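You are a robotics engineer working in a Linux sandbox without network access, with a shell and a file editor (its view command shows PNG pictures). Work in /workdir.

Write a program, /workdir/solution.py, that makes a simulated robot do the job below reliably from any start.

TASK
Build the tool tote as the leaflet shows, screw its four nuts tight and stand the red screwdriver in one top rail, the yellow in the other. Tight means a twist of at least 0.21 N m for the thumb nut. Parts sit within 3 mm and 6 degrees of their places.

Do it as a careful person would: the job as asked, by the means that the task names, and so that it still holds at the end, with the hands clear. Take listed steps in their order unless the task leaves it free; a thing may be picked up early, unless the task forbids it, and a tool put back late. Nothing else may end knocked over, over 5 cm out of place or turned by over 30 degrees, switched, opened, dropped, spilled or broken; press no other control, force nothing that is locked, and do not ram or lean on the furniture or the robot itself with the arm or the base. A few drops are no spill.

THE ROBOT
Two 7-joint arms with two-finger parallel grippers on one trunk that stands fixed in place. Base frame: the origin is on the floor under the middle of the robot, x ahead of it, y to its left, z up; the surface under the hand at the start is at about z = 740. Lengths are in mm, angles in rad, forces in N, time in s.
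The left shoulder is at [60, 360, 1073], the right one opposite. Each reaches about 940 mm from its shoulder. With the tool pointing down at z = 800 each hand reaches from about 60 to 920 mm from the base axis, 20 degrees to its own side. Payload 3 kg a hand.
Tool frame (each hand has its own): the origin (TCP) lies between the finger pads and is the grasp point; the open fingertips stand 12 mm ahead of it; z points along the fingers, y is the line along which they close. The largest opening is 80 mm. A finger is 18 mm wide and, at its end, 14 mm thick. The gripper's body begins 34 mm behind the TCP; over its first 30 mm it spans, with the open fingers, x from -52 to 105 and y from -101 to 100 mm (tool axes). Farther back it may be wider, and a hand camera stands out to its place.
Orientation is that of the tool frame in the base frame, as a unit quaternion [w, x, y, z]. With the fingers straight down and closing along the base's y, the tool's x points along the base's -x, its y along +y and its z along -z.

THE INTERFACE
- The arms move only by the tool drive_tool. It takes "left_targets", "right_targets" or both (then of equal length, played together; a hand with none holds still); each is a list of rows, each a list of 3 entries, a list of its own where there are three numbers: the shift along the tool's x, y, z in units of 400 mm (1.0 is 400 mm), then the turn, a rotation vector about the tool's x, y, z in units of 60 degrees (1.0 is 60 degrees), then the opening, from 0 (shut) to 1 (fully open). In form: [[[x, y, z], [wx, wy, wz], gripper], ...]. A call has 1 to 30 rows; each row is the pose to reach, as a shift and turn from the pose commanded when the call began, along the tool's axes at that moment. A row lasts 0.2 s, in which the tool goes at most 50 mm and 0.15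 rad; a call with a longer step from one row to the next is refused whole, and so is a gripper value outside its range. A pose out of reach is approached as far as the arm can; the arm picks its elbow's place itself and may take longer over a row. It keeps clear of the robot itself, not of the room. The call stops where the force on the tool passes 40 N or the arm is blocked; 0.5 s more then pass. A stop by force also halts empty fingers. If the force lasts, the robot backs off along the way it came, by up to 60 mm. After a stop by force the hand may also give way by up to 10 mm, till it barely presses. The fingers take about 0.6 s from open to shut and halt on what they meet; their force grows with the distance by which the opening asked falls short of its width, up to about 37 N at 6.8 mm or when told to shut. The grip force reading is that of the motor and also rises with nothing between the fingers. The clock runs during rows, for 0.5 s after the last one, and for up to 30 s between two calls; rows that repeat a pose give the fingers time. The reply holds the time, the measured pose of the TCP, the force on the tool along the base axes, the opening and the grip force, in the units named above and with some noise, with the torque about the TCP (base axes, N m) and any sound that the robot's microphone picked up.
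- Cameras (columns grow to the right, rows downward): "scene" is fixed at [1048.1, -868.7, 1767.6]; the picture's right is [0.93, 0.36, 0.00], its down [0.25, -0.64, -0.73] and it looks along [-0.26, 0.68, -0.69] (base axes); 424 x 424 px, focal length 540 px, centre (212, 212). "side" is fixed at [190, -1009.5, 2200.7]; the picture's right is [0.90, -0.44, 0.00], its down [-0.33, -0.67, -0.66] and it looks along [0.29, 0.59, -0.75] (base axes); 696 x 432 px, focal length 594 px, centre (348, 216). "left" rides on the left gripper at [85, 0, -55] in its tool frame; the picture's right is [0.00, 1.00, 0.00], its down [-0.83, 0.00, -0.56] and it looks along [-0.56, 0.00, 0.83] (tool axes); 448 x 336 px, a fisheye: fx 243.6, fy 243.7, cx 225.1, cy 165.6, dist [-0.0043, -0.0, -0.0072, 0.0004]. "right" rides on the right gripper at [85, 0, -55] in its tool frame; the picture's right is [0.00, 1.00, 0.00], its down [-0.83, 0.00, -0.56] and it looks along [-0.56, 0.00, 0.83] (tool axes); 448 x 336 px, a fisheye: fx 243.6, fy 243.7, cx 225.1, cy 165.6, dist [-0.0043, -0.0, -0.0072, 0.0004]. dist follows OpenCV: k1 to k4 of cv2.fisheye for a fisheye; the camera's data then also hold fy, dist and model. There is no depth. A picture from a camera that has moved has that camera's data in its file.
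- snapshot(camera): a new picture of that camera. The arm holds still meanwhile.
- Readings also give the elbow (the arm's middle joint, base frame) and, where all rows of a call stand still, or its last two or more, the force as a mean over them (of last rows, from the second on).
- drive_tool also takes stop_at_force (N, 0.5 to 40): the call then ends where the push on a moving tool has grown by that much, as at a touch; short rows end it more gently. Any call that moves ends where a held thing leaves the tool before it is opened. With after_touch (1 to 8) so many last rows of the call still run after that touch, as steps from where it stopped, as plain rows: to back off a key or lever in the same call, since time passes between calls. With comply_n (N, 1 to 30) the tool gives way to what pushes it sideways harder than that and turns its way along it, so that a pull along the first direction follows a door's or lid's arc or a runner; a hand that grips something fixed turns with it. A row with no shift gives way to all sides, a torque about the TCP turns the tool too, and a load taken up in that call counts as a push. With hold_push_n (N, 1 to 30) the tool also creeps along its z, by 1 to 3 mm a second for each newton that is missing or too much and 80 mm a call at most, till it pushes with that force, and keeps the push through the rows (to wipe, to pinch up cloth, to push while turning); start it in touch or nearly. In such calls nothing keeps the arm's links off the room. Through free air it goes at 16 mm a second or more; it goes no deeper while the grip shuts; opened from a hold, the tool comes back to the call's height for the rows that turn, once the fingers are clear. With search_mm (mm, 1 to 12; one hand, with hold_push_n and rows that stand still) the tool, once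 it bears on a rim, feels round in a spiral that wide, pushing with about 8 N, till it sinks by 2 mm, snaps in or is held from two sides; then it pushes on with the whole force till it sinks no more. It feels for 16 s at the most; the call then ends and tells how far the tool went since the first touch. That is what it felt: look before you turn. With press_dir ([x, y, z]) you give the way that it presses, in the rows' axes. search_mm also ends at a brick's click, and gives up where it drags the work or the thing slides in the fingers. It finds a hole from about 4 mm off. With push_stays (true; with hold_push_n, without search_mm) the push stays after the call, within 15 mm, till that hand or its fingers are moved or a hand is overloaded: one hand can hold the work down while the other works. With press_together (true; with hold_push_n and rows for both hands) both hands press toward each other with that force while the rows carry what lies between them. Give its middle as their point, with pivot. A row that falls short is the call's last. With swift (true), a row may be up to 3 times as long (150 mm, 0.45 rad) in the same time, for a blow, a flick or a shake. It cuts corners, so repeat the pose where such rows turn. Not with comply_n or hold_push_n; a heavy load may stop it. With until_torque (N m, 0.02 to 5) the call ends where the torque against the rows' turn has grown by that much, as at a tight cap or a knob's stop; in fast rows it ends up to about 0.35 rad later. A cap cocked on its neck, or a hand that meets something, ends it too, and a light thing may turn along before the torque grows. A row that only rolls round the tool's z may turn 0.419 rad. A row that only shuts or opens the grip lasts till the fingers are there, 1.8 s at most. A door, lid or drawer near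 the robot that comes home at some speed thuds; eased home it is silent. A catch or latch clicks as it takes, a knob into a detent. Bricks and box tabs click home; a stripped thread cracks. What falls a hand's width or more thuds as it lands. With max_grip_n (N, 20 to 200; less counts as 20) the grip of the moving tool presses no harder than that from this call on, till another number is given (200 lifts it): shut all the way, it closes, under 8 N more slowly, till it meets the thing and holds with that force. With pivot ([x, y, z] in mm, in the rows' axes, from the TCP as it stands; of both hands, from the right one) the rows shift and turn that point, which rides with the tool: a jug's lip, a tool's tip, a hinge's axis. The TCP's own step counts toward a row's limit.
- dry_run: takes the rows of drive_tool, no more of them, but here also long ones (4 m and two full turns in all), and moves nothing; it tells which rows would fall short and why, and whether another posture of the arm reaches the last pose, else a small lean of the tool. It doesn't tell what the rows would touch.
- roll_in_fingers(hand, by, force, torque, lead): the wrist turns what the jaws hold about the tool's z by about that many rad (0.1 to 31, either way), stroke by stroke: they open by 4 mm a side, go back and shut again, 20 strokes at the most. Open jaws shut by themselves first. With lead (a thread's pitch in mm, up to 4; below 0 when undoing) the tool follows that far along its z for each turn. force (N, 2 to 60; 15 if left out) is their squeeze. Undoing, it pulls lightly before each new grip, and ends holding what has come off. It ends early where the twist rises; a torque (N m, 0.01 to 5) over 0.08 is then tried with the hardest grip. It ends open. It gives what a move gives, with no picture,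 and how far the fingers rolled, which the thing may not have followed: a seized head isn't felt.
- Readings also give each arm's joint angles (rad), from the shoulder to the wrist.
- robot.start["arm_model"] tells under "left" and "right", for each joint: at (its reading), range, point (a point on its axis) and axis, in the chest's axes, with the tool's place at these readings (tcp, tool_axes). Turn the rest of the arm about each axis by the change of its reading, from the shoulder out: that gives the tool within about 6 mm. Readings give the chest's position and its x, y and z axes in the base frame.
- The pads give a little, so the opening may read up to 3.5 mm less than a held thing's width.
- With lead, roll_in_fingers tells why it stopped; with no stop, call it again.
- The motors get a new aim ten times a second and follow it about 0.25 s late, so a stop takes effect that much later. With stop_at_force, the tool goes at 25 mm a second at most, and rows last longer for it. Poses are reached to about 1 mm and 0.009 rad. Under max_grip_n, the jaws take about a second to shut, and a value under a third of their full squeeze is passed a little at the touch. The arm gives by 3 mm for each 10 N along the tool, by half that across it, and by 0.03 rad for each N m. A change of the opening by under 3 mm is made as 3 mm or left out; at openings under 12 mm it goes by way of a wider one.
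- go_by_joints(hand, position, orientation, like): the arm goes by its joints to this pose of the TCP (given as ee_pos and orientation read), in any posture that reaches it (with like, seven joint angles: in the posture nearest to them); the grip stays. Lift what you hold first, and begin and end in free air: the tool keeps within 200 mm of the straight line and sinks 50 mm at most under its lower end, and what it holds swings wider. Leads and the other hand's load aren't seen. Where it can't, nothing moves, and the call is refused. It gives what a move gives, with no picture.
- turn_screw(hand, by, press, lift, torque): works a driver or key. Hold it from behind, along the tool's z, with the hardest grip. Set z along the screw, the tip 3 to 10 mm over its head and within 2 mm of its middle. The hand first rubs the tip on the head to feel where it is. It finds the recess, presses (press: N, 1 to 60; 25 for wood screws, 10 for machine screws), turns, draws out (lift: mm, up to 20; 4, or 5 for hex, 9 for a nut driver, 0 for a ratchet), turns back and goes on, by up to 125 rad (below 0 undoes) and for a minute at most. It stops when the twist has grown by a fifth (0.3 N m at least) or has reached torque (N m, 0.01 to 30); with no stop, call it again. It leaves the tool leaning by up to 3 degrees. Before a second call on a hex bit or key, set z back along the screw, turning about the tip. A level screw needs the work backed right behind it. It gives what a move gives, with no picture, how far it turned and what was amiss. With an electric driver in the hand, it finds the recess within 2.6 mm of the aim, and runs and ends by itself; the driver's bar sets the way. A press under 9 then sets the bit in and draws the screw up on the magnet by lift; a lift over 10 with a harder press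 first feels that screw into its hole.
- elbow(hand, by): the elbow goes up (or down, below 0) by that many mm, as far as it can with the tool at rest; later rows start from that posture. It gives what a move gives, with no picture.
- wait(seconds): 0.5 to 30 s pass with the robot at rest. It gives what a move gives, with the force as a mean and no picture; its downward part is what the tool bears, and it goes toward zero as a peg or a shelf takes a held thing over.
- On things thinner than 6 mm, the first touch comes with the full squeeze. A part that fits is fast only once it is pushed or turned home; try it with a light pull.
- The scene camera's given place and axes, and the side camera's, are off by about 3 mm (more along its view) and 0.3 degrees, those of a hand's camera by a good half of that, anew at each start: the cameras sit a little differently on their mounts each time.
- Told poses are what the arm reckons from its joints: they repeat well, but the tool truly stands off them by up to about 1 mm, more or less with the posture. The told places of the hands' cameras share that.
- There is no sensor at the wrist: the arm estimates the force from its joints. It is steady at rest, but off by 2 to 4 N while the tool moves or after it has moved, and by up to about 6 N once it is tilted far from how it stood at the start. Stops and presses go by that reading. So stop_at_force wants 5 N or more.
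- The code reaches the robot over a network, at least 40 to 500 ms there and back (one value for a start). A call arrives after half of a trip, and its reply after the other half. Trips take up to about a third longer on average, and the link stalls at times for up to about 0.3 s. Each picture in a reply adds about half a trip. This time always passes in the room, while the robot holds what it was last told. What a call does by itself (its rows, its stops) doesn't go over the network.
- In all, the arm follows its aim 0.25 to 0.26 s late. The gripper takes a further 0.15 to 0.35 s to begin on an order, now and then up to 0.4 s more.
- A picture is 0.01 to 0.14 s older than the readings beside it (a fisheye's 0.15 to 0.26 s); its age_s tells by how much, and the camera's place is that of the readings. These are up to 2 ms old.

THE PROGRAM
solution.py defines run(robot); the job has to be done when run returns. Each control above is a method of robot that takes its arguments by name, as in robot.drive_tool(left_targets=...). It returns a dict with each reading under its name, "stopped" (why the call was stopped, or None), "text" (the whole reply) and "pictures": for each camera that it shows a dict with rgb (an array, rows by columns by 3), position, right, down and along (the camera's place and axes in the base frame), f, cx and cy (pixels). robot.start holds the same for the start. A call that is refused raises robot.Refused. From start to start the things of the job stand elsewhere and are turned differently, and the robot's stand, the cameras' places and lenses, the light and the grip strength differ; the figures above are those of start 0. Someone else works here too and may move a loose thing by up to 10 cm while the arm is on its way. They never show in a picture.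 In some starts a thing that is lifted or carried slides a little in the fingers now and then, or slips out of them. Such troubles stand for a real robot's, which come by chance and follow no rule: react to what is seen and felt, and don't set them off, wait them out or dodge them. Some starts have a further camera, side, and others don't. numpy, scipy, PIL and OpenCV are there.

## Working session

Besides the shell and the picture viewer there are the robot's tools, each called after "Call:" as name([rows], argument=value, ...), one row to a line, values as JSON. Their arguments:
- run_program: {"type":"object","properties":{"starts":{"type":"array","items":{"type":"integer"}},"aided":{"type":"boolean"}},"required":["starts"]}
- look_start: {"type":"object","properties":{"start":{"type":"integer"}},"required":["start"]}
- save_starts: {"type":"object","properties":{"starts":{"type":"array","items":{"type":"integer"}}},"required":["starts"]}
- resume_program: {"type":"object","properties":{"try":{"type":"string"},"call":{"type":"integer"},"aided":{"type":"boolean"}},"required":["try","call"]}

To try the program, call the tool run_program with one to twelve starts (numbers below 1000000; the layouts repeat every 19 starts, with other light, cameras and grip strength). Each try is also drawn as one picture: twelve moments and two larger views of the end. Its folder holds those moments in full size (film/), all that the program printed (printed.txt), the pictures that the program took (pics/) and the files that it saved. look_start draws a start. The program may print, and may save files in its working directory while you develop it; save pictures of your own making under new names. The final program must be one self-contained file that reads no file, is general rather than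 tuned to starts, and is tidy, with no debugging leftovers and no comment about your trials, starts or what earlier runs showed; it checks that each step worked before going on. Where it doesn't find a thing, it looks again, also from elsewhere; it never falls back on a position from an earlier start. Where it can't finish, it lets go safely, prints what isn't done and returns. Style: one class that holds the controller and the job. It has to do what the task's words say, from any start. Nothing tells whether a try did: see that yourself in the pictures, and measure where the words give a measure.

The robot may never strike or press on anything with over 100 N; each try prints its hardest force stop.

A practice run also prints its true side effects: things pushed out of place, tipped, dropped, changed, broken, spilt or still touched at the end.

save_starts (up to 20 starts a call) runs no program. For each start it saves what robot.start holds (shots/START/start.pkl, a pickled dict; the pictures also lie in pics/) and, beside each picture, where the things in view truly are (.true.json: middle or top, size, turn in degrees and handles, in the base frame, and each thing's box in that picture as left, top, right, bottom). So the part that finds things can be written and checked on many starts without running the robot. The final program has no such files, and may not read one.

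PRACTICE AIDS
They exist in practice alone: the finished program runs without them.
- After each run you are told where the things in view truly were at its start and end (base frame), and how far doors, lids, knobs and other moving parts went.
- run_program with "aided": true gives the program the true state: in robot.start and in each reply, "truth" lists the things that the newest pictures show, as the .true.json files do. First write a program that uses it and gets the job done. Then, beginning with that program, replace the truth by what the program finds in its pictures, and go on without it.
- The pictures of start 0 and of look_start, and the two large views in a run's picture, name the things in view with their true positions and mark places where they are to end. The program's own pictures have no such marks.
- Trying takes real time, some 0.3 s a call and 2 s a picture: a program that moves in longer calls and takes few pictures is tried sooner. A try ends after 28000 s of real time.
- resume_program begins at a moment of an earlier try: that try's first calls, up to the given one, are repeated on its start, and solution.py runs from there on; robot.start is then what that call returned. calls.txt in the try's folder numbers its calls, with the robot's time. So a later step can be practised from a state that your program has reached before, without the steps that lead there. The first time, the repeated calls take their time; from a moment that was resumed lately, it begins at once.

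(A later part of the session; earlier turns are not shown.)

```bash
cd /workdir; cat src/55_look.py src/60_plan.py
```

```text
    # ------------------------------------------------------------ looking

    def look(self, hand):
        picture = self.robot.snapshot(camera=hand)["pictures"][hand]
        view = make_view(picture, self.width(hand), self.mount[hand])
        view.by = hand
        change = self.tcp(hand)[:3, 3] - view.tool[:3, 3]
        self.bias[hand] = self.bias[hand] + change
        self.aim[hand] = pose(*-change) @ self.aim[hand]
        return view

    def look_from(self, hand, T):
        self.travel(hand, self.pulled_in(hand, T, 8), rest=2)
        return self.look(hand)

    def sweep(self, hand, shift=0.0):
        """Pictures of the hand's half of the table: along its near edge, and back along the far one."""
        self.opening[hand] = 80.0
        ys = SIDE[hand] * (np.array([520, 350, 180, 10]) - shift)
        stations = [(650 + shift, y, 975, -15) for y in ys] + [(830 - shift, y, 955, 10) for y in ys[::-1]]
        return [self.look_from(hand, tool((x, y, z), self.bearing(hand, (x, y, z)) / 2, lean))
                for x, y, z, lean in stations]

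    def calibrate(self, hand):
        """Find how the camera sits on the hand from pictures of the floor with only the last joint turned."""
        spot = self.pulled_in(hand, tool((*self.floor[:2, 3], 935)), 30)[:3, 3]
        shots = []
        for turn in (-90, 0, 90, 180):
            view = self.look_from(hand, tool(spot, self.bearing(hand, spot) - SIDE[hand] * turn))
            T, quality, spread = fit(SHAPES["floor"], self.floor, [view], (4, 4, 3, 0.4, 0.4, 1.5))
            if quality > 0.55 and spread[:3].max() < 0.5:
                shots.append((view.told, inv(view.pose) @ T))
        if len(shots) < 3:
            return False
        points = [(x, y, z) for x, y in RODS for z in (DECK, ROD_TOP)]

        def misses(x):
            floor = carry(self.floor @ pose(x[6], x[7], 0, x[8]), points)
            gaps = [carry(told @ twist(x) @ seen, points) - floor for told, seen in shots]
            return np.r_[np.ravel(gaps), x[:3] / 2, x[3:6] / 0.2]

        x = least_squares(misses, np.zeros(9)).x
        self.mount[hand] = twist(x)
        self.floor = self.floor @ pose(x[6], x[7], 0, x[8])
        return True

    def screens(self, T, *but):
        return [(SHAPES[kind], place) for kind, place in self.things(*but) if apart(place, T) < 260]

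    def find(self, views, kind, count=1, area=WORKTOP):
        """The poses of up to so many parts of a kind that stand outside the tote, the surest first."""
        found = []
        for score, T in candidates(views, kind, area, count + 4):
            if kind != "floor" and (np.abs((inv(self.floor) @ T)[:2, 3]) < (137, 82)).all():
                continue
            near = nearest_views(views, kind, T)
            shape = self.tote() if kind == "floor" else SHAPES[kind]
            ways = [T, T @ pose(yaw=180)] if kind in ("rail", "floor") else [T]
            foot = [(SHAPES["rack"], raised(T, -6))] if kind in BOARDS else []
            sigma = (6 if kind in BOARDS else 3, 3, 0, 0, 0, 3 if KINDS[kind].turn else 0)
            T, quality, _ = max((fit(shape, P, near, sigma, foot) for P in ways), key=lambda f: f[1])
            if score * quality > KINDS[kind].sure:
                found.append((score * quality, T))
        return [T for _, T in sorted(found, key=lambda f: -f[0])[:count]]

    def wanted(self, kind):
        """The seats of a kind that are still empty."""
        return [seat for seat in KINDS[kind].seats
                if not any(p.kind == kind and apart(p.seat, seat) < 10 for p in self.built)]

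    def find_boards(self, views):
        """The rack and the boards that are still wanted, traced from the tall handle board."""
        for handle in self.find(views, "handle"):
            ways = [handle @ pose(yaw=a) @ inv(IN_RACK[-1][1]) for a in (0, 180)]
            load = merged([(SHAPES[kind], place) for kind, place in IN_RACK if self.wanted(kind)])
            rack = max((fit(load, T, nearest_views(views, "rack", T, 4), (3, 2, 0, 0, 0, 1.5), [(SHAPES["rack"], T)])
                        for T in ways), key=lambda f: f[1])[0]
            self.stands.append(SimpleNamespace(kind="rack", pose=rack))
            for kind in BOARDS:
                fits = []
                for place in [place for k, place in IN_RACK if k == kind]:
                    others = [(SHAPES[k], rack @ P) for k, P in IN_RACK if P is not place and self.wanted(k)]
                    near = nearest_views(views, kind, rack @ place, 4)
                    fits.append(fit(SHAPES[kind], rack @ place, near, (20, 1, 0, 1, 0, 0.5),
                                    others + [(SHAPES["rack"], rack)]))
                fits = sorted(fits, key=lambda f: -f[1])[:len(self.wanted(kind))]
                self.loose += [SimpleNamespace(kind=kind, pose=T) for T, quality, _ in fits if quality > 0.3]

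    def recognise(self, views):
        """Find all that is not yet in the tote. Tells whether nothing is missing."""
        self.loose, self.stands = [], []
        if self.wanted("handle"):
            self.find_boards(views)
        for kind in SMALL + DRIVERS:
            if self.wanted(kind):
                self.loose += [SimpleNamespace(kind=kind, pose=T) for T in self.find(views, kind, len(self.wanted(kind)))]
        feet = np.array([p.pose[:2, 3] for p in self.loose if p.kind in DRIVERS])
        if len(feet) == 2:
            along = np.degrees(np.arctan2(*(feet[1] - feet[0])[::-1]))
            self.stands.append(SimpleNamespace(kind="block", pose=pose(*feet.mean(0), TABLE, along)))
        return all(sum(p.kind == kind for p in self.loose) == len(self.wanted(kind)) for kind in KINDS)

    def tote(self):
        """All that is built, as one shape in the floor's frame."""
        return merged([(SHAPES[p.kind], p.seat) for p in self.built])

    def survey(self):
        """Look the whole table over, from other places too while something is missing."""
        views = []
        for shift in (0, 60, -50):
            views += [view for hand in HANDS for view in self.sweep(hand, shift)]
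            floors = self.find(views, "floor")
            if not floors:
                continue
            self.floor = floors[0]
            for hand in HANDS[::-1]:
                self.calibrated[hand] = self.calibrated[hand] or self.calibrate(hand)
            for view in views:
                view.pose = view.told @ self.mount[view.by]
            if self.recognise(views) and all(self.calibrated.values()):
                return
        raise Trouble("not all parts can be found")

    def sight(self, hand, part, spread):
        """Refine a loose part's pose from a new picture; a board's together with its neighbours in the rack."""
        view, info = self.look(hand), KINDS[part.kind]
        start = upright(part.pose)
        if part.kind in BOARDS:
            rest = [p for p in self.loose if p.kind in BOARDS and p is not part]
            placed = [(SHAPES[part.kind], start)] + [(SHAPES[p.kind], p.pose) for p in rest]
            T, quality, left = fit_all(placed, [view], (spread, spread, 0.3, 0.1, 0.1, spread / 4),
                                       self.screens(start, part, *rest))
            log("rack", untwist(inv(start) @ T), round(quality, 2), left)
            for p in rest + [p for p in self.stands if p.kind == "rack"]:
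                p.pose = pose(*(T @ inv(start) @ p.pose)[:2, 3], p.pose[2, 3], yaw_of(T @ inv(start) @ p.pose))
            start, spread = T, 0.4
        lean = 1.0 if part.kind in BOARDS + DRIVERS else 0.1
        sigma = (spread, spread, 0.3, lean, lean if part.kind in DRIVERS else 0.1, spread / 2 if info.turn else 0)
        T, quality, left = fit(SHAPES[part.kind], start, [view], sigma, self.screens(start, part))
        log("sight", part.kind, untwist(inv(part.pose) @ T), round(quality, 2), left)
        if quality < 0.3:
            raise Trouble(f"a {info.name} is not where it was")
        part.pose = T

    def tote_in(self, view, spread):
        """Where a picture shows the tote."""
        held = [(SHAPES[p.kind], self.tcp(h) @ p.grasp) for h, p in self.held.items() if p]
        other = solid(PALM + fingers(self.width(OTHER[view.by]))), self.tcp(OTHER[view.by])
        sigma = (spread, spread, 1, 0.2, 0.2, spread / 3)
        T, quality, left = fit(self.tote(), self.floor, [view], sigma, held + [other])
        log("tote", view.by, untwist(inv(self.floor) @ T), round(quality, 2), left)
        if quality < 0.3:
            raise Trouble("the tote is not where it was")
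        return T

    def lookout(self, hand):
        """A pose from which the hand sees, from the side, what the other hand holds."""
        holder, part = self.aim[OTHER[hand]], self.held[OTHER[hand]]
        target = carry(holder @ part.grasp, (0, 0, 20))
        ahead = LENS + 340 * np.array([-np.sin(np.radians(52)), 0, np.cos(np.radians(52))])
        cloud = self.cloud()
        spots = [tool(target, yaw, lean) @ pose(*-ahead) for yaw in range(-150, 151, 15) for lean in (25, 15)]
        spots = [T for T in spots if SIDE[hand] * (T[1, 3] - holder[1, 3]) > 80 and self.reaches(hand, T, 15)
                 and self.room(hand, T, 80, cloud) > 20]
        return min(spots, default=None, key=lambda T: abs(T[:2, 1] @ holder[:2, 1]) + apart(T, self.home(hand)) / 1000
                   - T[2, 2] * 2)

    def side_views(self, hand, spread):
        """The other hand's picture, if it stands by to look, placed so that it agrees on where the tote is."""
        if apart(self.aim[OTHER[hand]], self.home(OTHER[hand])) < 8:
            return []
        view = self.look(OTHER[hand])
        view.pose = self.floor @ inv(self.tote_in(view, spread)) @ view.pose
        return [view]

    def sight_held(self, views, spread):
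        """Refine how the held part sits in the fingers, which leave it free only between their pads."""
        own, part = views[0], self.held[views[0].by]
        tote = [(self.tote(), self.floor)]
        terms = [(v, SHAPES[part.kind], lambda x, A=inv(v.pose) @ own.tool: A @ twist(x) @ part.grasp,
                  screens_for(v, tote if v is own else tote + [(own.hand, own.tool)])) for v in views]
        best = None
        for size in (spread, 7):
            found = align(terms, (size, 0.4, size, min(size, 3) if part.kind in DRIVERS else 0.4, size, 0.4))
            log("held", part.kind, found[0], round(found[1], 2), found[2])
            best = found if best is None or found[1] > best[1] + 0.1 else best
            if best[1] > 0.7:
                break
        if best[1] < 0.3:
            raise Trouble(f"a {KINDS[part.kind].name} has moved in the fingers")
        part.grasp = twist(best[0]) @ part.grasp
    # ------------------------------------------------------------ planning

    def way_cost(self, hand, way, opening, cloud, least):
        """What it costs for the hand to pass these poses with little room; 0 if it can't."""
        if not all(self.reaches(hand, T) for T in way):
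            return 0.0
        gap = 25.0
        for T in way:
            gap = min(gap, self.room(hand, T, opening, cloud))
            if gap < least:
                return 0.0
        return (26 - gap) / 10

    def approach(self, hand, part, grasp):
        """The poses that the hand passes to take a part."""
        T = part.pose @ grasp
        return [T, T @ pose(z=-45), self.pulled_in(hand, T @ pose(z=-110), 6), raised(T, lift(part.kind))]

    def holds(self, part, cloud, hands=HANDS, ways=None):
        """The ways to get hold of a part, those with the cheapest grasp first."""
        for (cost, grasp), hand in itertools.product(ways or GRASPS[part.kind], hands):
            T = part.pose @ grasp
            tight = self.reaches(hand, T) and self.way_cost(hand, self.approach(hand, part, grasp), gape(part.kind), cloud, 4)
            if tight:
                yield Hold(hand, grasp, cost, tight + abs(T[1, 3] - self.shoulder[hand][1]) / 1000)

    def plan(self, part, places, entry, hands=HANDS, ways=None, keep_off=NOTHING):
        """The cheapest move of a part to one of the (cost, pose) places, from that height straight down."""
        cloud, best = self.cloud(part), None
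        there = heap(cloud, keep_off)
        for hand, grasp, cost, cramp in self.holds(part, cloud, hands, ways):
            if best and cost + 1 > best.cost:
                break
            held, first = squared(grasp), split(self.shoulder[hand], part.pose @ grasp)[6]
            for (extra, place), turn in itertools.product(places, turns(part.kind)):
                T = place @ turn @ held
                facing = (self.floor[:2, 3] - T[:2, 3]) @ T[:2, 0] / 300 if entry else 0.0
                total = cost + cramp + extra + 0.5 + facing
                if (best and total >= best.cost) or not self.reaches(hand, T):
                    continue
                total += abs(split(self.shoulder[hand], T)[6] - first) / 300
                if best and total >= best.cost:
                    continue
                way = [raised(T, h) for h in (0, entry / 2, entry + HOVER)] + [T @ pose(z=-30)]
                tight = self.way_cost(hand, way, KINDS[part.kind].width + 12, there, 2.5)
                if tight and (not best or total + tight / 2 < best.cost):
                    best = SimpleNamespace(cost=total + tight / 2, part=part, hand=hand, grasp=grasp, place=place @ turn)
        return best

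    def plan_seat(self, part):
        """The cheapest move of a part into the tote."""
        places = [(0.0, self.floor @ seat) for seat in self.wanted(part.kind)]
        return self.plan(part, places, KINDS[part.kind].entry, ways=UPRIGHT_ON_NUT if part.kind == "nut" else None)

    def handy(self, part, keep_off):
        """Whether the right hand could pick a part up with little lean if these points were in the way too."""
        ways = [way for way in GRASPS[part.kind] if way[0] < (1 if part.kind == "nut" else 5)]
        return any(self.holds(part, heap(self.cloud(part), keep_off), ["right"], ways))

    def hemmed(self, part, tote):
        """Whether the screwdrivers and the finished tote will leave the hands too little room at a part."""
        fixed = heap(tote, *(carry(p.pose, SKINS[p.kind]) for p in self.loose + self.stands
                             if p.kind in DRIVERS + ("block",)))
        return not any(hold.cramp < 2.2 and hold.cost < 9 for hold in self.holds(part, fixed))

    def if_moved(self, parts, shift, test, part):
        """What the test would say of a part if these parts were shifted."""
        poses = [p.pose for p in parts]
        for p in parts:
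            p.pose = shift @ p.pose
        answer = test(part)
        for p, T in zip(parts, poses):
            p.pose = T
        return answer

    def if_at(self, part, place, test):
        return self.if_moved([part], place @ inv(part.pose), test, part)

    def plan_aside(self, part, keep_off, good):
        """The cheapest move of a part to a free spot that passes the test, away from these points."""
        if not any(self.holds(part, self.cloud(part))):
            return None
        tree = cKDTree(np.r_[self.cloud(part), keep_off][:, :2])
        rim, places = footprint(part.kind), []
        for x, y, yaw in itertools.product(range(550, 860, 20), range(-450, 460, 20),
                                           range(0, KINDS[part.kind].turn or 1, 45)):
            T = pose(x, y, TABLE, yaw)
            points = carry(T, rim)[:, :2]
            gap = tree.query(points, distance_upper_bound=60)[0].min()
            if gap > 20 and (points > (NEAR_EDGE + 10, RIGHT_EDGE + 10)).all() and points[:, 0].max() < LEAFLET_FOOT - 20:
                places.append((max(0, 50 - gap) / 15 + apart(T, part.pose) / 400 + max(0, y + 150) / 200, T))
        places = (p for p in sorted(places, key=lambda p: p[0])[:400] if self.if_at(part, p[1], good))
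        for _ in range(8):
            move = self.plan(part, list(itertools.islice(places, 8)), 0, keep_off=keep_off)
            if move:
                return move
        return None

    def plan_slide(self, part, ways, shifts, good):
        """The first of these slides, as (x, y, yaw) in the part's frame, after which it passes the test."""
        cloud = self.cloud(part)
        around = self.cloud(part, *[p for p in self.stands if p.kind == "rack" and part.kind in BOARDS])
        tree, rim = cKDTree(around[:, :2]), footprint(part.kind)
        slack = min(8.0, tree.query(carry(part.pose, rim)[:, :2])[0].min() - 2)
        starts = list(itertools.islice(self.holds(part, cloud, ways=ways), 8))
        for shift in shifts if starts else ():
            route = [part.pose @ pose(x, y, 0, yaw) for x, y, yaw in np.linspace((0, 0, 0), shift, 9)[1:]]
            rims = np.array([carry(T, rim)[:, :2] for T in route])
            if tree.query(rims)[0].min() < slack or (rims[-1] < (NEAR_EDGE, RIGHT_EDGE)).any():
                continue
            for hand, grasp, _, _ in starts:
                if self.way_cost(hand, [T @ grasp for T in route[1::2]], gape(part.kind), cloud, 4):
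                    if self.if_at(part, route[-1], good):
                        return SimpleNamespace(part=part, hand=hand, grasp=grasp, place=route[-1])
                    break
        return None

    def block_load(self):
        """The screwdrivers' block and the screwdrivers in it."""
        return [p for p in self.stands + self.loose if p.kind in ("block",) + DRIVERS]

    def small(self, *but):
        return [p for p in self.loose if p.kind in SMALL and not any(p is b for b in but)]

    def plan_pull(self, shift):
        """A pull of the screwdrivers' block along its length by the screwdriver that goes ahead, small parts apart."""
        block, *drivers = load = self.block_load()
        driver = max(drivers, key=lambda p: p.pose[:2, 3] @ shift)
        route = [pose(*shift * share) for share in (0.25, 0.5, 0.75, 1.0)]
        swept = np.concatenate([carry(T @ block.pose, footprint("block")) for T in route])
        around = self.cloud(*load, *self.small())
        right = min([RIGHT_EDGE] + [T[1, 3] for _, T in self.things()]) - 30
        if (swept[:, :2] > (NEAR_EDGE, right)).all() and cKDTree(around[:, :2]).query(swept[:, :2])[0].min() > 8:
            for hand, grasp, _, _ in self.holds(driver, self.cloud(driver)):
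                if self.way_cost(hand, [T @ driver.pose @ grasp for T in route], gape("red"), self.cloud(*load), 4):
                    return SimpleNamespace(part=driver, hand=hand, grasp=grasp, shift=route[-1], swept=swept)
        return None

    def site_cost(self, T):
        """How badly the floor at T suits: the right hand turns all nuts, the left one brings all boards."""
        def lack(hand, seats, height):
            spots = [(T @ seat)[:3, 3] + (0, 0, height) for seat in seats]
            return max(0.0, 15 - min(posture(self.shoulder[hand], tool(p)).stretch for p in spots))

        points = carry(T, FLOOR_RIM)
        tall = [carry(p.pose, (x, 0, 0)) for p in self.loose if p.kind in DRIVERS + ("handle",)
                for x in ((-60, 0, 60) if p.kind == "handle" else (0,))]
        crowded = max([0.0] + [135 - np.linalg.norm((points - p)[:, :2], axis=1).min() for p in tall])
        return lack("right", KINDS["nut"].seats, 15) + lack("left", KINDS["short"].seats, 62) / 5 + \
            max(0.0, NEAR_EDGE - points[:, 0].min()) + crowded / 10

    def routes(self):
        """Ways to drag the floor to a good site, as lists of its poses, the best first."""
        fixed = cKDTree(np.concatenate([carry(p.pose, SKINS[p.kind]) for p in self.stands])[:, :2])
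        small = [carry(p.pose, footprint(p.kind)) for p in self.small()]
        start = np.r_[self.floor[:2, 3], yaw_of(self.floor)]
        slack = min(20.0, fixed.query(carry(self.floor, FLOOR_RIM)[:, :2])[0].min() - 1)
        sites = []
        for x, y, yaw in itertools.product((612, 630, 650, 670), range(-150, 70, 20), range(0, 180, 10)):
            T = pose(x, y, TABLE, yaw)
            gap = fixed.query(carry(T, FLOOR_RIM)[:, :2])[0].min()
            if gap > 20:
                sites.append((self.site_cost(T) + max(0, 50 - gap) / 20, np.array([x, y, yaw], float)))
        found = []
        for (cost, end), half in itertools.product(sorted(sites, key=lambda s: s[0])[:30], (0, 180)):
            end = np.r_[end[:2], start[2] + wrap(end[2] + half - start[2])]
            if abs(end[2] - start[2]) > 125:
                continue
            for shares in ((0.5, 0.5, 0.5), (0.5, 0.9, 0.1), (0.9, 0.5, 0.1), (0.1, 0.9, 0.3), (0.9, 0.9, 0.2)):
                via = start + (end - start) * shares
                steps = np.r_[np.linspace(start, via, 6)[1:], np.linspace(via, end, 6)[1:]]
                route = [pose(x, y, TABLE, yaw) for x, y, yaw in steps]
                rims = np.array([carry(T, FLOOR_RIM)[:, :2] for T in route])
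                if fixed.query(rims)[0].min() > slack and rims[..., 0].min() > NEAR_EDGE - 40:
                    blocked = sum(in_way(route, points) for points in small)
                    found.append((cost + blocked + abs(end[2] - start[2]) / 60 + np.std(shares), route))
        return [route for _, route in sorted(found, key=lambda f: f[0])]

    def plan_drag(self):
        """A route for the floor, and the post, hand and grasp to drag it by."""
        posts = [p for p in self.built if p.kind == "post"]
        cloud = heap(*(carry(p.pose, SKINS[p.kind]) for p in self.loose if p.kind in DRIVERS + BOARDS))
        for route in self.routes()[:25]:
            for (cost, grasp), post, hand in itertools.product(GRASPS["post"], posts, HANDS[::-1]):
                way = [self.floor @ post.seat @ grasp @ pose(z=-110)] + \
                    [T @ post.seat @ grasp for T in [self.floor] + route]
                yaws = [split(self.shoulder[hand], T)[6] for T in way]
                if cost < 7 and np.abs(np.diff(yaws)).max() < 90 and self.way_cost(hand, way, 52, cloud, 10):
                    return SimpleNamespace(route=route, post=post, hand=hand, grasp=grasp)
        return None
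```

```bash
cd /workdir; cat src/65_handle.py src/70_nuts.py src/80_job.py src/dev.txt x/full.txt
```

```text
    # ------------------------------------------------------------ handling

    def come_to(self, hand, part, grasp):
        """Come near a part along the tool's axis, looking at it twice."""
        self.opening[hand] = gape(part.kind)
        self.travel(hand, self.pulled_in(hand, part.pose @ grasp @ pose(z=-110), 6), rest=2)
        self.sight(hand, part, 4)
        self.move(hand, part.pose @ grasp @ pose(z=-45), step=25, rest=2)
        self.sight(hand, part, 1.5)

    def take_hold(self, hand, part, grasp):
        info = KINDS[part.kind]
        self.come_to(hand, part, grasp)
        goal = upright(part.pose) @ grasp
        self.move(hand, goal @ pose(z=-28), step=25)
        if self.feel(hand, goal, 8) and apart3(self.tcp(hand), goal) > 3:
            raise Trouble(f"the fingers met something on the way to a {info.name}")
        if not info.width - 4.5 < self.grip(hand, 0) < info.width + 2.5:
            raise Trouble(f"the fingers did not close on a {info.name}")
        miss = untwist(inv(self.tcp(hand)) @ upright(part.pose) @ grasp)
        part.grasp = twist(miss * (1, 0, 1, 0, 1, 0)) @ inv(squared(grasp))

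    def pick(self, move):
        hand, part = move.hand, move.part
        self.take_hold(hand, part, move.grasp)
        self.held[hand] = part
        self.loose = [p for p in self.loose if p is not part]
        self.move(hand, self.aim[hand] @ part.grasp @ pose(z=lift(part.kind)) @ inv(part.grasp), step=10)

    def let_go(self, hand, kind):
        """Open a little, and draw back along the tool's axis."""
        self.held[hand] = None
        self.grip(hand, KINDS[kind].width + 12)
        self.move(hand, self.aim[hand] @ pose(z=-45), step=15, rest=2)

    def set_down(self, hand, place):
        part = self.held[hand]
        self.travel(hand, raised(place, 40) @ inv(part.grasp), rest=2)
        self.sight_held([self.look(hand)], 3)
        self.move(hand, raised(place, 8) @ inv(part.grasp), step=15)
        self.feel(hand, raised(place, -2) @ inv(part.grasp), 6)
        part.pose = place
        self.loose.append(part)
        self.let_go(hand, part.kind)
        self.sight(hand, part, 2)

    def put_aside(self, parts, keep_off, good=None):
        """Take the first of the parts that can be taken to a free spot. Tells whether there was one."""
        for part in parts:
            move = self.plan_aside(part, keep_off, good or (lambda p: self.handy(p, keep_off)))
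            if move:
                self.pick(move)
                self.set_down(move.hand, move.place)
                return True
        return False

    def line_up(self, hand, seat, height, spread):
        """Bring the held part to this height over the seat. Gives the tool's pose for the seat itself."""
        part = self.held[hand]
        ends = SHAPES[part.kind].boxes.reshape(-1, 3)[:, :1].max(initial=0) * np.array([[1, 0, 0], [-1, 0, 0]])
        for _ in range(5):
            own = self.look(hand)
            self.floor = self.tote_in(own, spread)
            self.sight_held([own] + self.side_views(hand, 2), spread)
            goal = upright(self.floor @ seat) @ inv(part.grasp)
            miss = carry(raised(goal, height) @ part.grasp, ends) - carry(self.tcp(hand) @ part.grasp, ends)
            across, down = np.linalg.norm(miss[:, :2], axis=1).max(), -miss[:, 2].mean()
            log("miss", round(across, 2), round(down, 1))
            if across > 2 and down > 2:
                self.move(hand, raised(goal, height + down), step=10, turn=3)
            if across > 0.5 or abs(down) > 2:
                self.settle(hand, raised(goal, height), carry(part.grasp, ends))
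            if across < 1.5 and abs(down) < 2:
                break
            spread = 1
        return goal

    def bring_over(self, move, seat):
        """Take a part and hold it well above its seat, with the other hand looking on where its own camera can't tell."""
        hand, part = move.hand, move.part
        self.pick(move)
        self.travel(hand, raised(self.floor @ seat, KINDS[part.kind].entry + HOVER) @ inv(part.grasp), rest=2)
        spot = self.lookout(OTHER[hand]) if part.kind in BOARDS + DRIVERS else None
        if spot is not None:
            self.opening[OTHER[hand]] = 80.0
            self.travel(OTHER[hand], spot, rest=2)

    def put_in(self, move):
        """Take a part and lower it into its seat."""
        hand, part, info = move.hand, move.part, KINDS[move.part.kind]
        seat = inv(self.floor) @ move.place
        self.bring_over(move, seat)
        height = info.entry
        for attempt, (dx, dy, yaw) in enumerate(DITHER):
            goal = self.line_up(hand, seat @ pose(dx, dy, 0, yaw), height + 5, 1 if attempt else 3)
            self.feel(hand, raised(goal, -4), 7)
            height = self.tcp(hand)[2, 3] - goal[2, 3]
            log("height", part.kind, attempt, round(height, 1))
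            if height < 2.3:
                break
            self.move(hand, raised(self.aim[hand], 5), step=5, rest=2)
        else:
            raise Trouble(f"a {info.name} does not go into its place")
        self.let_go(hand, part.kind)
        own = self.look(hand)
        self.floor = self.tote_in(own, 1.5)
        T, quality, left = fit(SHAPES[part.kind], self.floor @ seat, [own] + self.side_views(hand, 2),
                               (1, 1, 2, 1.5, 1.5, 1.5 * bool(info.turn)),
                               self.screens(self.floor @ seat) + [(own.hand, own.tool)])
        log("seated", part.kind, untwist(inv(self.floor @ seat) @ T), round(quality, 2), left)
        self.built.append(SimpleNamespace(kind=part.kind, seat=seat))

    def slide_board(self, board, good):
        """Draw a long board along its slot, so that the hand can take it beside the handle board."""
        move = self.plan_slide(board, AT_BOARD_END, [(side * x, 0, 0) for x in (60, 70, 50) for side in (1, -1)], good)
        if move:
            shift = inv(board.pose) @ move.place
            self.take_hold(move.hand, board, move.grasp)
            self.move(move.hand, raised(board.pose @ shift @ move.grasp, 0.5), step=8, stop_at_force=15)
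            board.pose = upright(self.tcp(move.hand) @ board.grasp)
            self.let_go(move.hand, board.kind)
        return bool(move)

    def slide_rail(self, rail, good):
        """Draw a rail over the table with the fingertips on its top, to where the fingers can get around it."""
        shifts = itertools.product(range(-150, 151, 30), range(-150, 151, 30), (0, 30, -30, 60, -60))
        shifts = sorted(shifts, key=lambda s: np.hypot(*s[:2]) + 1.5 * abs(s[2]))[1:]
        move = self.plan_slide(rail, ON_RAIL_TOP, shifts, good)
        if move:
            hand = move.hand
            self.come_to(hand, rail, move.grasp)
            self.move(hand, raised(rail.pose @ move.grasp, 6), step=20)
            self.feel(hand, raised(rail.pose @ move.grasp, -3), 5)
            start = self.aim[hand]
            path = between(self.shoulder[hand], start, upright(move.place) @ inv(upright(rail.pose)) @ start, 10, 4)
            self.drive(hand, [start] * 8 + path, hold_push_n=8, press_dir=(-start[2, :3]).tolist())
            rail.pose = pose(*(self.tcp(hand) @ inv(move.grasp))[:2, 3], TABLE, yaw_of(self.tcp(hand) @ inv(move.grasp)))
            self.move(hand, raised(self.aim[hand], 10), step=10)
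            self.move(hand, self.aim[hand] @ pose(z=-60), rest=2)
            self.sight(hand, rail, 8)
        return bool(move)

    def pull_block(self, move, keep_off):
        """Pull the screwdrivers' block, unless a part has to be taken out of its way first."""
        tree = cKDTree(move.swept[:, :2])
        blocking = [p for p in self.small() if tree.query(carry(p.pose, footprint(p.kind))[:, :2])[0].min() < 8]
        if blocking:
            return self.put_aside(blocking, np.r_[keep_off, move.swept])
        hand, driver, block = move.hand, move.part, self.block_load()[0]
        self.block_home = block.pose if self.block_home is None else self.block_home
        self.take_hold(hand, driver, move.grasp)
        start = self.aim[hand]
        self.move(hand, move.shift @ start, step=8, stop_at_force=12)
        for part in self.block_load():
            part.pose = pose(*(self.aim[hand] - start)[:2, 3]) @ part.pose
        self.let_go(hand, driver.kind)
        if apart(block.pose, self.block_home) < 20:
            self.block_home = None
        return True

    def shift_block(self, part, keep_off):
        """Pull the screwdrivers' block aside if only that lets a hand get at the part."""
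        def in_reach(p):
            return any(hold.cramp < 2.2 for hold in self.holds(p, self.cloud(*self.small()), ways=touches(p.kind)))

        load = self.block_load()
        if len(load) == 3 and not in_reach(part):
            for length, side in itertools.product((40, 70, 100, 130, 160), (1, -1)):
                shift = load[0].pose[:2, 0] * side * length
                move = self.if_moved(load, pose(*shift), in_reach, part) and self.plan_pull(shift)
                if move and self.pull_block(move, keep_off):
                    return True
        return False

    def return_block(self, keep_off):
        """Pull the screwdrivers' block back to where it stood."""
        block = self.block_load()[0]
        along = block.pose[:2, 0]
        move = self.plan_pull(along * (along @ (self.block_home - block.pose)[:2, 3]))
        if not (move and self.pull_block(move, keep_off)):
            raise Trouble("the screwdrivers' block can't be put back")

    def clear_around(self, part, keep_off):
        """Take away one of the small parts that keep the hand from this one."""
        others = self.small(part)
        for hold in itertools.islice(self.holds(part, self.cloud(part, *others), ways=touches(part.kind)), 12):
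            way = self.approach(hold.hand, part, hold.grasp)

            def clear(p):
                return self.way_cost(hold.hand, way, gape(part.kind), heap(carry(p.pose, SKINS[p.kind])), 4)

            if self.put_aside([p for p in others if not clear(p)], keep_off, lambda p: clear(p) and self.handy(p, keep_off)):
                return True
        return False

    def kept_free(self, route):
        """Points that parts must not be put near: the floor's route, the tote at its end, the block's way back."""
        points = [carry(route[-1], FINISHED)] + [carry(T, FLOOR_RIM * 1.15) for T in route]
        if self.block_home is not None:
            points.append(carry(self.block_home, SKINS["block"]))
        return np.concatenate(points)

    def make_room(self, parts, keep_off, good):
        """Do one thing that brings one of the parts nearer to passing the test. Tells whether there was one."""
        return any(p.kind == "long" and self.slide_board(p, good) for p in parts) or \
            any(p.kind == "rail" and self.slide_rail(p, good) for p in parts) or \
            any(p.kind in SMALL and self.shift_block(p, keep_off) for p in parts) or \
            any(self.clear_around(p, keep_off) for p in parts)

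    def clear_way(self, route):
        """Move one part that lies on the floor's route or would be out of reach later. Tells whether there was one."""
        keep_off, tote = self.kept_free(route), carry(route[-1], FINISHED)
        blocking = [p for p in self.small() if len(route) > 1 and in_way(route, carry(p.pose, SKINS[p.kind]))]
        parts = blocking + [p for p in self.small(*blocking) if self.hemmed(p, tote)]
        if self.put_aside(parts, keep_off):
            return True
        stuck = [p for p in parts if not self.handy(p, NOTHING)]

        def good(part):
            return (any(part is p for p in stuck) and self.handy(part, NOTHING)) or \
                not (in_way(route, carry(part.pose, SKINS[part.kind])) or self.hemmed(part, tote))

        if self.make_room(parts, keep_off, good):
            return True
        if blocking:
            raise Trouble(f"a {KINDS[blocking[0].kind].name} lies in the floor's way")
        return False

    def drag_floor(self, drag):
        """Drag the floor by one of its posts."""
        hand, post = drag.hand, SimpleNamespace(kind="post", pose=self.floor @ drag.post.seat)
        self.built = [p for p in self.built if p is not drag.post]
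        try:
            self.take_hold(hand, post, drag.grasp)
        finally:
            self.built.append(drag.post)
        stops = [self.aim[hand]] + [T @ drag.post.seat @ drag.grasp for T in drag.route]
        self.drive(hand, [T for A, B in zip(stops, stops[1:]) for T in between(self.shoulder[hand], A, B, 12, 4)])
        self.floor = drag.route[-1]
        self.let_go(hand, "post")
        self.look_at_tote(hand)

    def look_at_tote(self, hand):
        spot = self.floor[:3, 3] + (-30, 0, 250)
        self.floor = self.tote_in(self.look_from(hand, tool(spot, self.bearing(hand, spot) / 2)), 9)

    # ------------------------------------------------------------ the nuts

    def swing(self, hand, seat):
        """The tool's yaws between which the hand has most room to turn a nut, clockwise from the first."""
        spot, cloud = carry(self.floor @ seat, (0, 0, NUT_GRIP)), above(self.cloud(), TABLE + ROD_TOP + 10)
        middle = self.bearing(hand, spot) - SIDE[hand] * WRIST_MIDDLE
        runs = itertools.groupby(middle + np.arange(156, -157, -3),
                                 lambda yaw: self.room(hand, tool(spot, yaw), NUT_GAPE, cloud) > 6)
        yaws = max((list(run) for free, run in runs if free), key=len, default=[])
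        if len(yaws) < 8:
            raise Trouble("there is no room to turn a thumb nut")
        return yaws[0], max(yaws[-1], yaws[0] - 130)

    def screw_on(self, move):
        hand, nut = move.hand, move.part
        seat = inv(self.floor) @ move.place
        first, last = self.swing(hand, seat)
        log("swing", first, last); self.story.append(f"[{first-last:.0f}]") if hasattr(self, "story") else 0
        seat = inv(self.floor) @ tool(carry(move.place, move.grasp[:3, 3]), first) @ inv(move.grasp)
        self.bring_over(move, seat)
        goal = self.line_up(hand, seat, KINDS["nut"].entry + 4, 3)
        self.feel(hand, goal, 5)
        log("height nut", self.tcp(hand)[2, 3] - goal[2, 3])
        start = self.aim[hand]
        self.drive(hand, [start] * 4 + between(self.shoulder[hand], start, start @ pose(yaw=first - last)), hold_push_n=5)
        log("height nut", self.tcp(hand)[2, 3] - goal[2, 3])
        self.held[hand] = None
        self.built.append(SimpleNamespace(kind="nut", seat=seat))
        height, turned = self.tcp(hand)[2, 3] - goal[2, 3], first - last
        for stroke in range(120):
            drop = (first - last) / 360
            height = max(0.0, height - drop)
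            spot = carry(self.floor @ seat, (0, 0, NUT_GRIP + height))
            back = between(self.shoulder[hand], self.aim[hand], tool(spot, first), turn=8)
            self.drive(hand, [self.aim[hand]] + back + back[-1:], openings=[NUT_GAPE] * (len(back) + 1) + [0])
            if stroke % 6 == 0:
                self.tote_in(self.look(hand), 1.5)
            tight = self.move(hand, tool(spot - (0, 0, drop), last), turn=8, until_torque=0.3)
            turned += first - last
            log("stroke", stroke, round(turned / 360, 2), round(height, 1), tight)
            if tight and turned > 360 * 5 or turned > 360 * 12:
                break
        self.look(hand)
        self.let_go(hand, "nut")
        self.tote_in(self.look(hand), 1.5)

    # ------------------------------------------------------------ the steps of the leaflet

    def bring_floor(self):
        """Do the next thing that leads to the floor lying where both hands can work on it, with room around."""
        if self.drag is None and self.site_cost(self.floor) > 25:
            self.drag = self.plan_drag()
            if not self.drag:
                raise Trouble("the floor can't be brought within reach")
        route = self.drag.route if self.drag else [self.floor]
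        if self.clear_way(route):
            return
        if self.block_home is not None:
            self.return_block(self.kept_free(route))
        elif self.drag:
            self.drag_floor(self.drag)
            self.drag = None
        else:
            self.sited = True

    def step(self):
        """Do the next thing that is due. Tells whether there was one."""
        kind = next((kind for kind in KINDS if self.wanted(kind)), None)
        if not kind:
            return False
        parts = [p for p in self.loose if p.kind == kind]
        move = min(filter(None, map(self.plan_seat, parts)), default=None,
                   key=lambda m: m.cost + apart(m.part.pose, SITE) / 200)
        keep_off = self.kept_free([self.floor])
        if len(self.built) > 1 and not self.sited and not (kind == "post" and move and move.cost < 4):
            self.bring_floor()
        elif kind in DRIVERS and self.block_home is not None:
            self.return_block(keep_off)
        elif move:
            (self.screw_on if kind == "nut" else self.put_in)(move)
        elif not (kind in SMALL and self.put_aside(parts, keep_off, self.plan_seat)
                  or self.make_room(parts, keep_off, self.plan_seat)):
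            raise Trouble(f"a {KINDS[kind].name} can't be brought to its place")
        return True



# ======================================================================= dev
import builtins, pickle, time, traceback
np.set_printoptions(precision=2, suppress=True, linewidth=200)
LOG = open('log.txt', 'w')
def log(*a): builtins.print(*a, file=LOG, flush=True)
class Spy:
    def __init__(s, robot): s.r = robot; s.start = robot.start; s.Refused = robot.Refused; s.n = 0; s.last = robot.start; s.truth = {}; s.k = 0
    def __getattr__(s, name):
        def call(**kw):
            r = getattr(s.r, name)(**kw); s.n += 1
            if name == 'snapshot':
                cam = kw['camera']
                pickle.dump((r['pictures'][cam], cam, {k: v for k, v in s.last.items() if k not in ('pictures', 'arm_model')}, r.get('truth')), open(f'p{s.k:03d}.pkl', 'wb'))
                log(f'  #{s.n} pic {s.k} {cam}'); s.k += 1; s.shot = r
                return r
            if name == 'dry_run': return r
            s.last = r
            h = kw.get('hand') or ('left' if 'left_targets' in kw else 'right')
            extra = [l for l in r['text'].split('\n') if not l.startswith(('left', 'right', 'time_s', 'chest', 'truth')) or ' hand ' in l]
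            o = {k: (len(v) if k.endswith('targets') else v) for k, v in kw.items() if k != 'hand'}
            log(f"  #{s.n} t={r['time_s']} {name[:5]} {h[0]} {list(o.values())} p={r[h+'_ee_pos']} F={r[h+'_wrist_force']} T={r[h+'_torque']} w={r[h+'_gripper_width']} g={r[h+'_grip_force']}", r['stopped'] or '', *extra)
            return r
        return call
STATE = None
def checkpoint(b, i):
    pickle.dump((b.robot.n, {k: v for k, v in b.__dict__.items() if k not in ('robot', 'now')}), open(f'ck{i:02d}.pkl', 'wb'))
    log(f"== ck{i} call {b.robot.n} t={b.robot.last['time_s']} built {len(b.built) - 1} cpu {time.process_time():.0f}")
def begin(robot):
    robot = Spy(robot)
    if STATE:
        import base64
        robot.n, d = pickle.loads(base64.b64decode(STATE)); b = ToteBuilder.__new__(ToteBuilder); b.__dict__.update(d); b.robot = robot; b.now = robot.r.wait(seconds=0.5); robot.n += 1; robot.last = b.now
        return b
    b = ToteBuilder(robot); b.survey(); log('mount', untwist(b.mount['left']), untwist(b.mount['right']), 'floor', untwist(b.floor))
    return b
def run(robot):
    try:
        b = begin(robot)
        for i in range(60):
            checkpoint(b, i)
            if not b.step(): break
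    except Exception: log(traceback.format_exc()[-700:])
```

```bash
cd /workdir; cat x/e4.txt; cat dry.py dry.sh mk.sh rs.py ed.py lg.sh tl.sh cl.sh; nproc
```

```text
def nut_seen(b, hand, seat, h):
    v = b.look(hand); old = b.floor; b.floor = b.tote_in(v, 2)
    T, q, sp = fit(SHAPES['nut'], raised(b.floor @ seat, h), [v], (0.15, 0.15, 2, 0.3, 0.3, 0), [(b.tote(), b.floor)])
    h = (inv(b.floor @ seat) @ T)[2, 3]
    log('NUT h', round(h, 2), round(q, 2), sp[2].round(2), 'tote', untwist(b.floor)[[0, 1, 2, 5]])
    return h
def rolled(T, angle, step=23): return [T @ pose(yaw=a) for a in np.linspace(0, angle, int(abs(angle) / step) + 2)[1:]]
CNT = [0]
def screw_on(self, move):
    b = self; k = CNT[0]; CNT[0] += 1
    hand, nut = move.hand, move.part
    seat = inv(self.floor) @ move.place
    first, last = self.swing(hand, seat); log('swing', first, last)
    seat = inv(self.floor) @ tool(carry(move.place, move.grasp[:3, 3]), first) @ inv(move.grasp)
    self.bring_over(move, seat)
    goal = self.line_up(hand, seat @ pose(*[(0, 0), (2.5, 0), (0, 1.2), (0, 0)][k]), KINDS["nut"].entry + 4, 3)
    self.feel(hand, goal, 5)
    log("height nut", self.tcp(hand)[2, 3] - goal[2, 3])
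    self.drive(hand, [self.aim[hand]] * 5, hold_push_n=5)
    log("height nut pushed", self.tcp(hand)[2, 3] - goal[2, 3])
    nut_seen(b, hand, seat, 7)
    if k in (0, 1) or self.tcp(hand)[2, 3] - goal[2, 3] > 7.3:
        self.drive(hand, [self.aim[hand]] * 3, hold_push_n=5, search_mm=4)
        log("height nut searched", self.tcp(hand)[2, 3] - goal[2, 3], self.now['stopped'])
        nut_seen(b, hand, seat, 7)
    self.drive(hand, rolled(self.aim[hand], first - last, 8), hold_push_n=5)
    h = self.tcp(hand)[2, 3] - goal[2, 3]; log("height nut turned", h)
    self.held[hand] = None
    self.grip(hand, NUT_GAPE)
    h = nut_seen(b, hand, seat, h); turned = first - last
    TQ = [0.3, 0.4, 0.2, 0.3][k]
    for stroke in range(60):
        spot = carry(self.floor @ seat, (0, 0, NUT_GRIP + max(h, 0)))
        yaw = yaw_of(self.aim[hand] @ inv(tool((0, 0, 0))))
        at = tool(spot, yaw); back = [self.aim[hand], at] + rolled(at, wrap(yaw - first + 90) - 90)
        self.drive(hand, back + back[-1:] * 2, openings=[NUT_GAPE] * (len(back) + 1) + [0])
        if self.width(hand) < 24: raise Trouble('no nut')
        tight = self.drive(hand, rolled(self.aim[hand], first - last, 23 if h > 1.0 or k == 3 else 6), until_torque=TQ)
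        a = abs(wrap(first - yaw_of(self.tcp(hand) @ inv(tool((0, 0, 0)))))); turned += a; h -= a / 360
        log("stroke", stroke, round(turned / 360, 2), round(h, 2), tight)
        if tight or h < 1.0 or stroke % 4 == 3:
            old = self.floor; h = nut_seen(b, hand, seat, h)
            if (tight and h < 0.6) or abs(wrap(yaw_of(old) - yaw_of(self.floor))) > 2: break
    for i in range(4):
        self.drive(hand, [self.aim[hand] @ pose(yaw=2)] * 4); nut_seen(b, hand, seat, 0)
    self.let_go(hand, "nut")
    nut_seen(b, hand, seat, 0)
    self.built.append(SimpleNamespace(kind="nut", seat=seat))
    if k == 3: raise Trouble('done')
ToteBuilder.screw_on = screw_on
# kinematic dry run of the planning on the offline worlds
from off import *
import off, traceback
off.log=lambda *a:None
class Dry(ToteBuilder):
    def tcp(s,h): return s.aim[h] if hasattr(s,'aim') else ToteBuilder.tcp(s,h)
    def drive(s,h,path,**o):
        for T in path:
            st,tu,*_=posture(s.shoulder[h],T)
            if st<0 or abs(tu)>161: s.notes.add(f'REACH {h} {st:.0f} {tu:.0f} {s.story[-1:]} {traceback.extract_stack()[-3].name} {traceback.extract_stack()[-4].name}')
        s.rows+=len(path); s.calls+=1; s.aim[h]=path[-1]; return False
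    def width(s,h): return s.w
    def take_hold(s,h,p,g): s.w=KINDS[p.kind].width; ToteBuilder.take_hold(s,h,p,g)
    def look(s,h): return SimpleNamespace(by=h,hand=0,tool=0)
    def sight(s,*a): pass
    sight_held=sight
    def tote_in(s,*a): return s.floor
    def side_views(s,*a): return []
    def lookout(s,h):
        T=ToteBuilder.lookout(s,h); s.story.append('NOLOOK' if T is None else '<%.0f>'%np.degrees(np.arcsin(abs(T[:2,1]@s.aim[OTHER[h]][:2,1])))); return T
    def pick(s,m):
        lean=np.degrees(np.arccos(-m.grasp[2,2])); s.story.append(f"{m.part.kind[:2]}{m.hand[0].upper()}{'>' if m.place[2,3]<741 else ''}"+(f'/{lean:.0f}' if lean>1 else '')+(f'${m.cost:.0f}' if m.cost>4 else ''))
        ToteBuilder.pick(s,m)
    def plan_slide(s,p,*a):
        m=ToteBuilder.plan_slide(s,p,*a); s.story.append(f"slide-{p.kind[:2]}"+(f"{m.hand[0].upper()}{apart(m.place,p.pose):.0f}/{np.degrees(np.arccos(-m.grasp[2,2])):.0f}" if m else 'X')); return m
    def pull_block(s,m,k): s.story.append(f'PULL{np.hypot(*m.shift[:2,3]):.0f}'); return ToteBuilder.pull_block(s,m,k)
    def look_at_tote(s,h):
        ToteBuilder.look_at_tote(s,h); s.story.append(f'DRAG({s.floor[0,3]:.0f},{s.floor[1,3]:.0f},{yaw_of(s.floor):.0f}|{s.site_cost(s.floor):.0f})'); s.mid=s.things()
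off.fit=lambda sh,T,*a,**k:(T,1,0)
def dry(n,w=None):
    b=Dry(Fake(start(n%19))); b.floor,b.loose,b.stands=w or pickle.load(open(f'x/w{n}.pkl','rb')); b.notes=set(); b.rows=b.calls=0; b.story=[]; b.mid=first=b.things(); t=time.time()
    try:
        for i in range(50):
            if not b.step() or time.time()-t>70: break
    except Trouble as e: b.story.append('TROUBLE '+str(e)); b.mid=b.things()
    except Exception: b.story.append(traceback.format_exc()[-600:])
    st=' '.join(b.story).replace('shL shL loL','..').replace('slide-loL60/10 loL diL diL','..').replace('slide-loL60/0 loL diL diL','..')
    print(n,st,*list(b.notes)[:2],f'[{b.rows*.2+b.calls:.0f}s cpu {time.time()-t:.0f}]',flush=True)
    return plot(b.mid,str(n),extra=[i for i in first if i[0] in('floor','post','nut','rail')])
if __name__=='__main__':
    for n in map(int,sys.argv[1:]): cv2.imwrite(f'v/d{n}.png',dry(n))
export OMP_NUM_THREADS=1 OPENBLAS_NUM_THREADS=1
cd /workdir; python dry.py 0 1 2 3 4 5 6 7 8 9 > x/o1 2>&1 & 
python dry.py 10 11 12 13 14 15 16 17 18 > x/o2 2>&1; wait; cat x/o1 x/o2
#!/bin/bash
# mk.sh [tail]  -> dev build with src/dev.txt + tail ; mk.sh final -> clean build
cd /workdir
if [ "$1" = final ]; then cat src/*.py > solution.py; else cat src/*.py src/dev.txt $1 > solution.py; fi
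python -m py_compile solution.py && wc -l solution.py
# rs.py RUN START CK [tail] : build a resume version; prints the call number
import sys,pickle,base64,subprocess
n,s,k=map(int,sys.argv[1:4]); d=open(f'runs/{n:03d}_start{s}/ck{k:02d}.pkl','rb').read()
t=open('x/full.txt').read().replace('STATE = None','STATE = %r'%base64.b64encode(d))
if len(sys.argv)>4: t+='\n'+open(sys.argv[4]).read()
open('x/tmp.txt','w').write(t); subprocess.run(['./mk.sh','x/tmp.txt']); print('call',pickle.loads(d)[0])
import glob
def P(p): return glob.glob('/workdir/src/'+p+'*')[0]
def sub(p,a,b,n=1):
    p=P(p); s=open(p).read(); assert a in s,(p,a); open(p,'w').write(s.replace(a,b) if n==0 else s.replace(a,b,n))
def cut(p,a,b,new):
    p=P(p); s=open(p).read(); i=s.index(a); j=s.index(b,i+1) if b else len(s); open(p,'w').write(s[:i]+new+s[j:])
#!/bin/bash
# lg.sh RUN START FROM_PATTERN [NLINES] : compact log
f=$(printf 'runs/%03d_start%d/log.txt' $1 $2)
grep -A${4:-40} -m1 -- "$3" $f | sed -e 's/  #/#/' -e 's/ drive / /' -e 's/stopped in row \([0-9]*\) (\w* hand): the force on the tool changed by as much.*/STOP r\1/' -e 's/ T=\[[^]]*\]//' -e 's/, /,/g' | cut -c1-${5:-170}
#!/bin/bash
# tl.sh RUN START N : last N log lines before the traceback + error
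f=$(printf 'runs/%03d_start%d/log.txt' $1 $2)
grep -E '^(  #|==|[a-z]+ )' $f | grep -v ' pic ' | tail -${3:-8} | sed -e 's/  #/#/' -e 's/ drive / /' -e 's/stopped in row \([0-9]*\) (\w* hand): the force on the tool changed by as much.*/STOP r\1/' -e 's/ T=\[[^]]*\]//' -e 's/, /,/g' | cut -c1-${4:-190}
grep -E '^  File' $f | sed 's/.* in //' | tr '\n' '>'; tail -1 $f | cut -c1-150
#!/bin/bash
# cl.sh RUN START : compacted log to stdout
sed -e 's/  #/#/' -e 's/ drive / /' -e 's/stopped in row \([0-9]*\) (\w* hand): the force on the tool changed by as much.*/STOP r\1/' -e 's/, /,/g' -e 's/\] \([01]\.[0-9]*\) \[.*/] \1/' -e 's/  */ /g' $(printf 'runs/%03d_start%d/log.txt' $1 $2)
2
```

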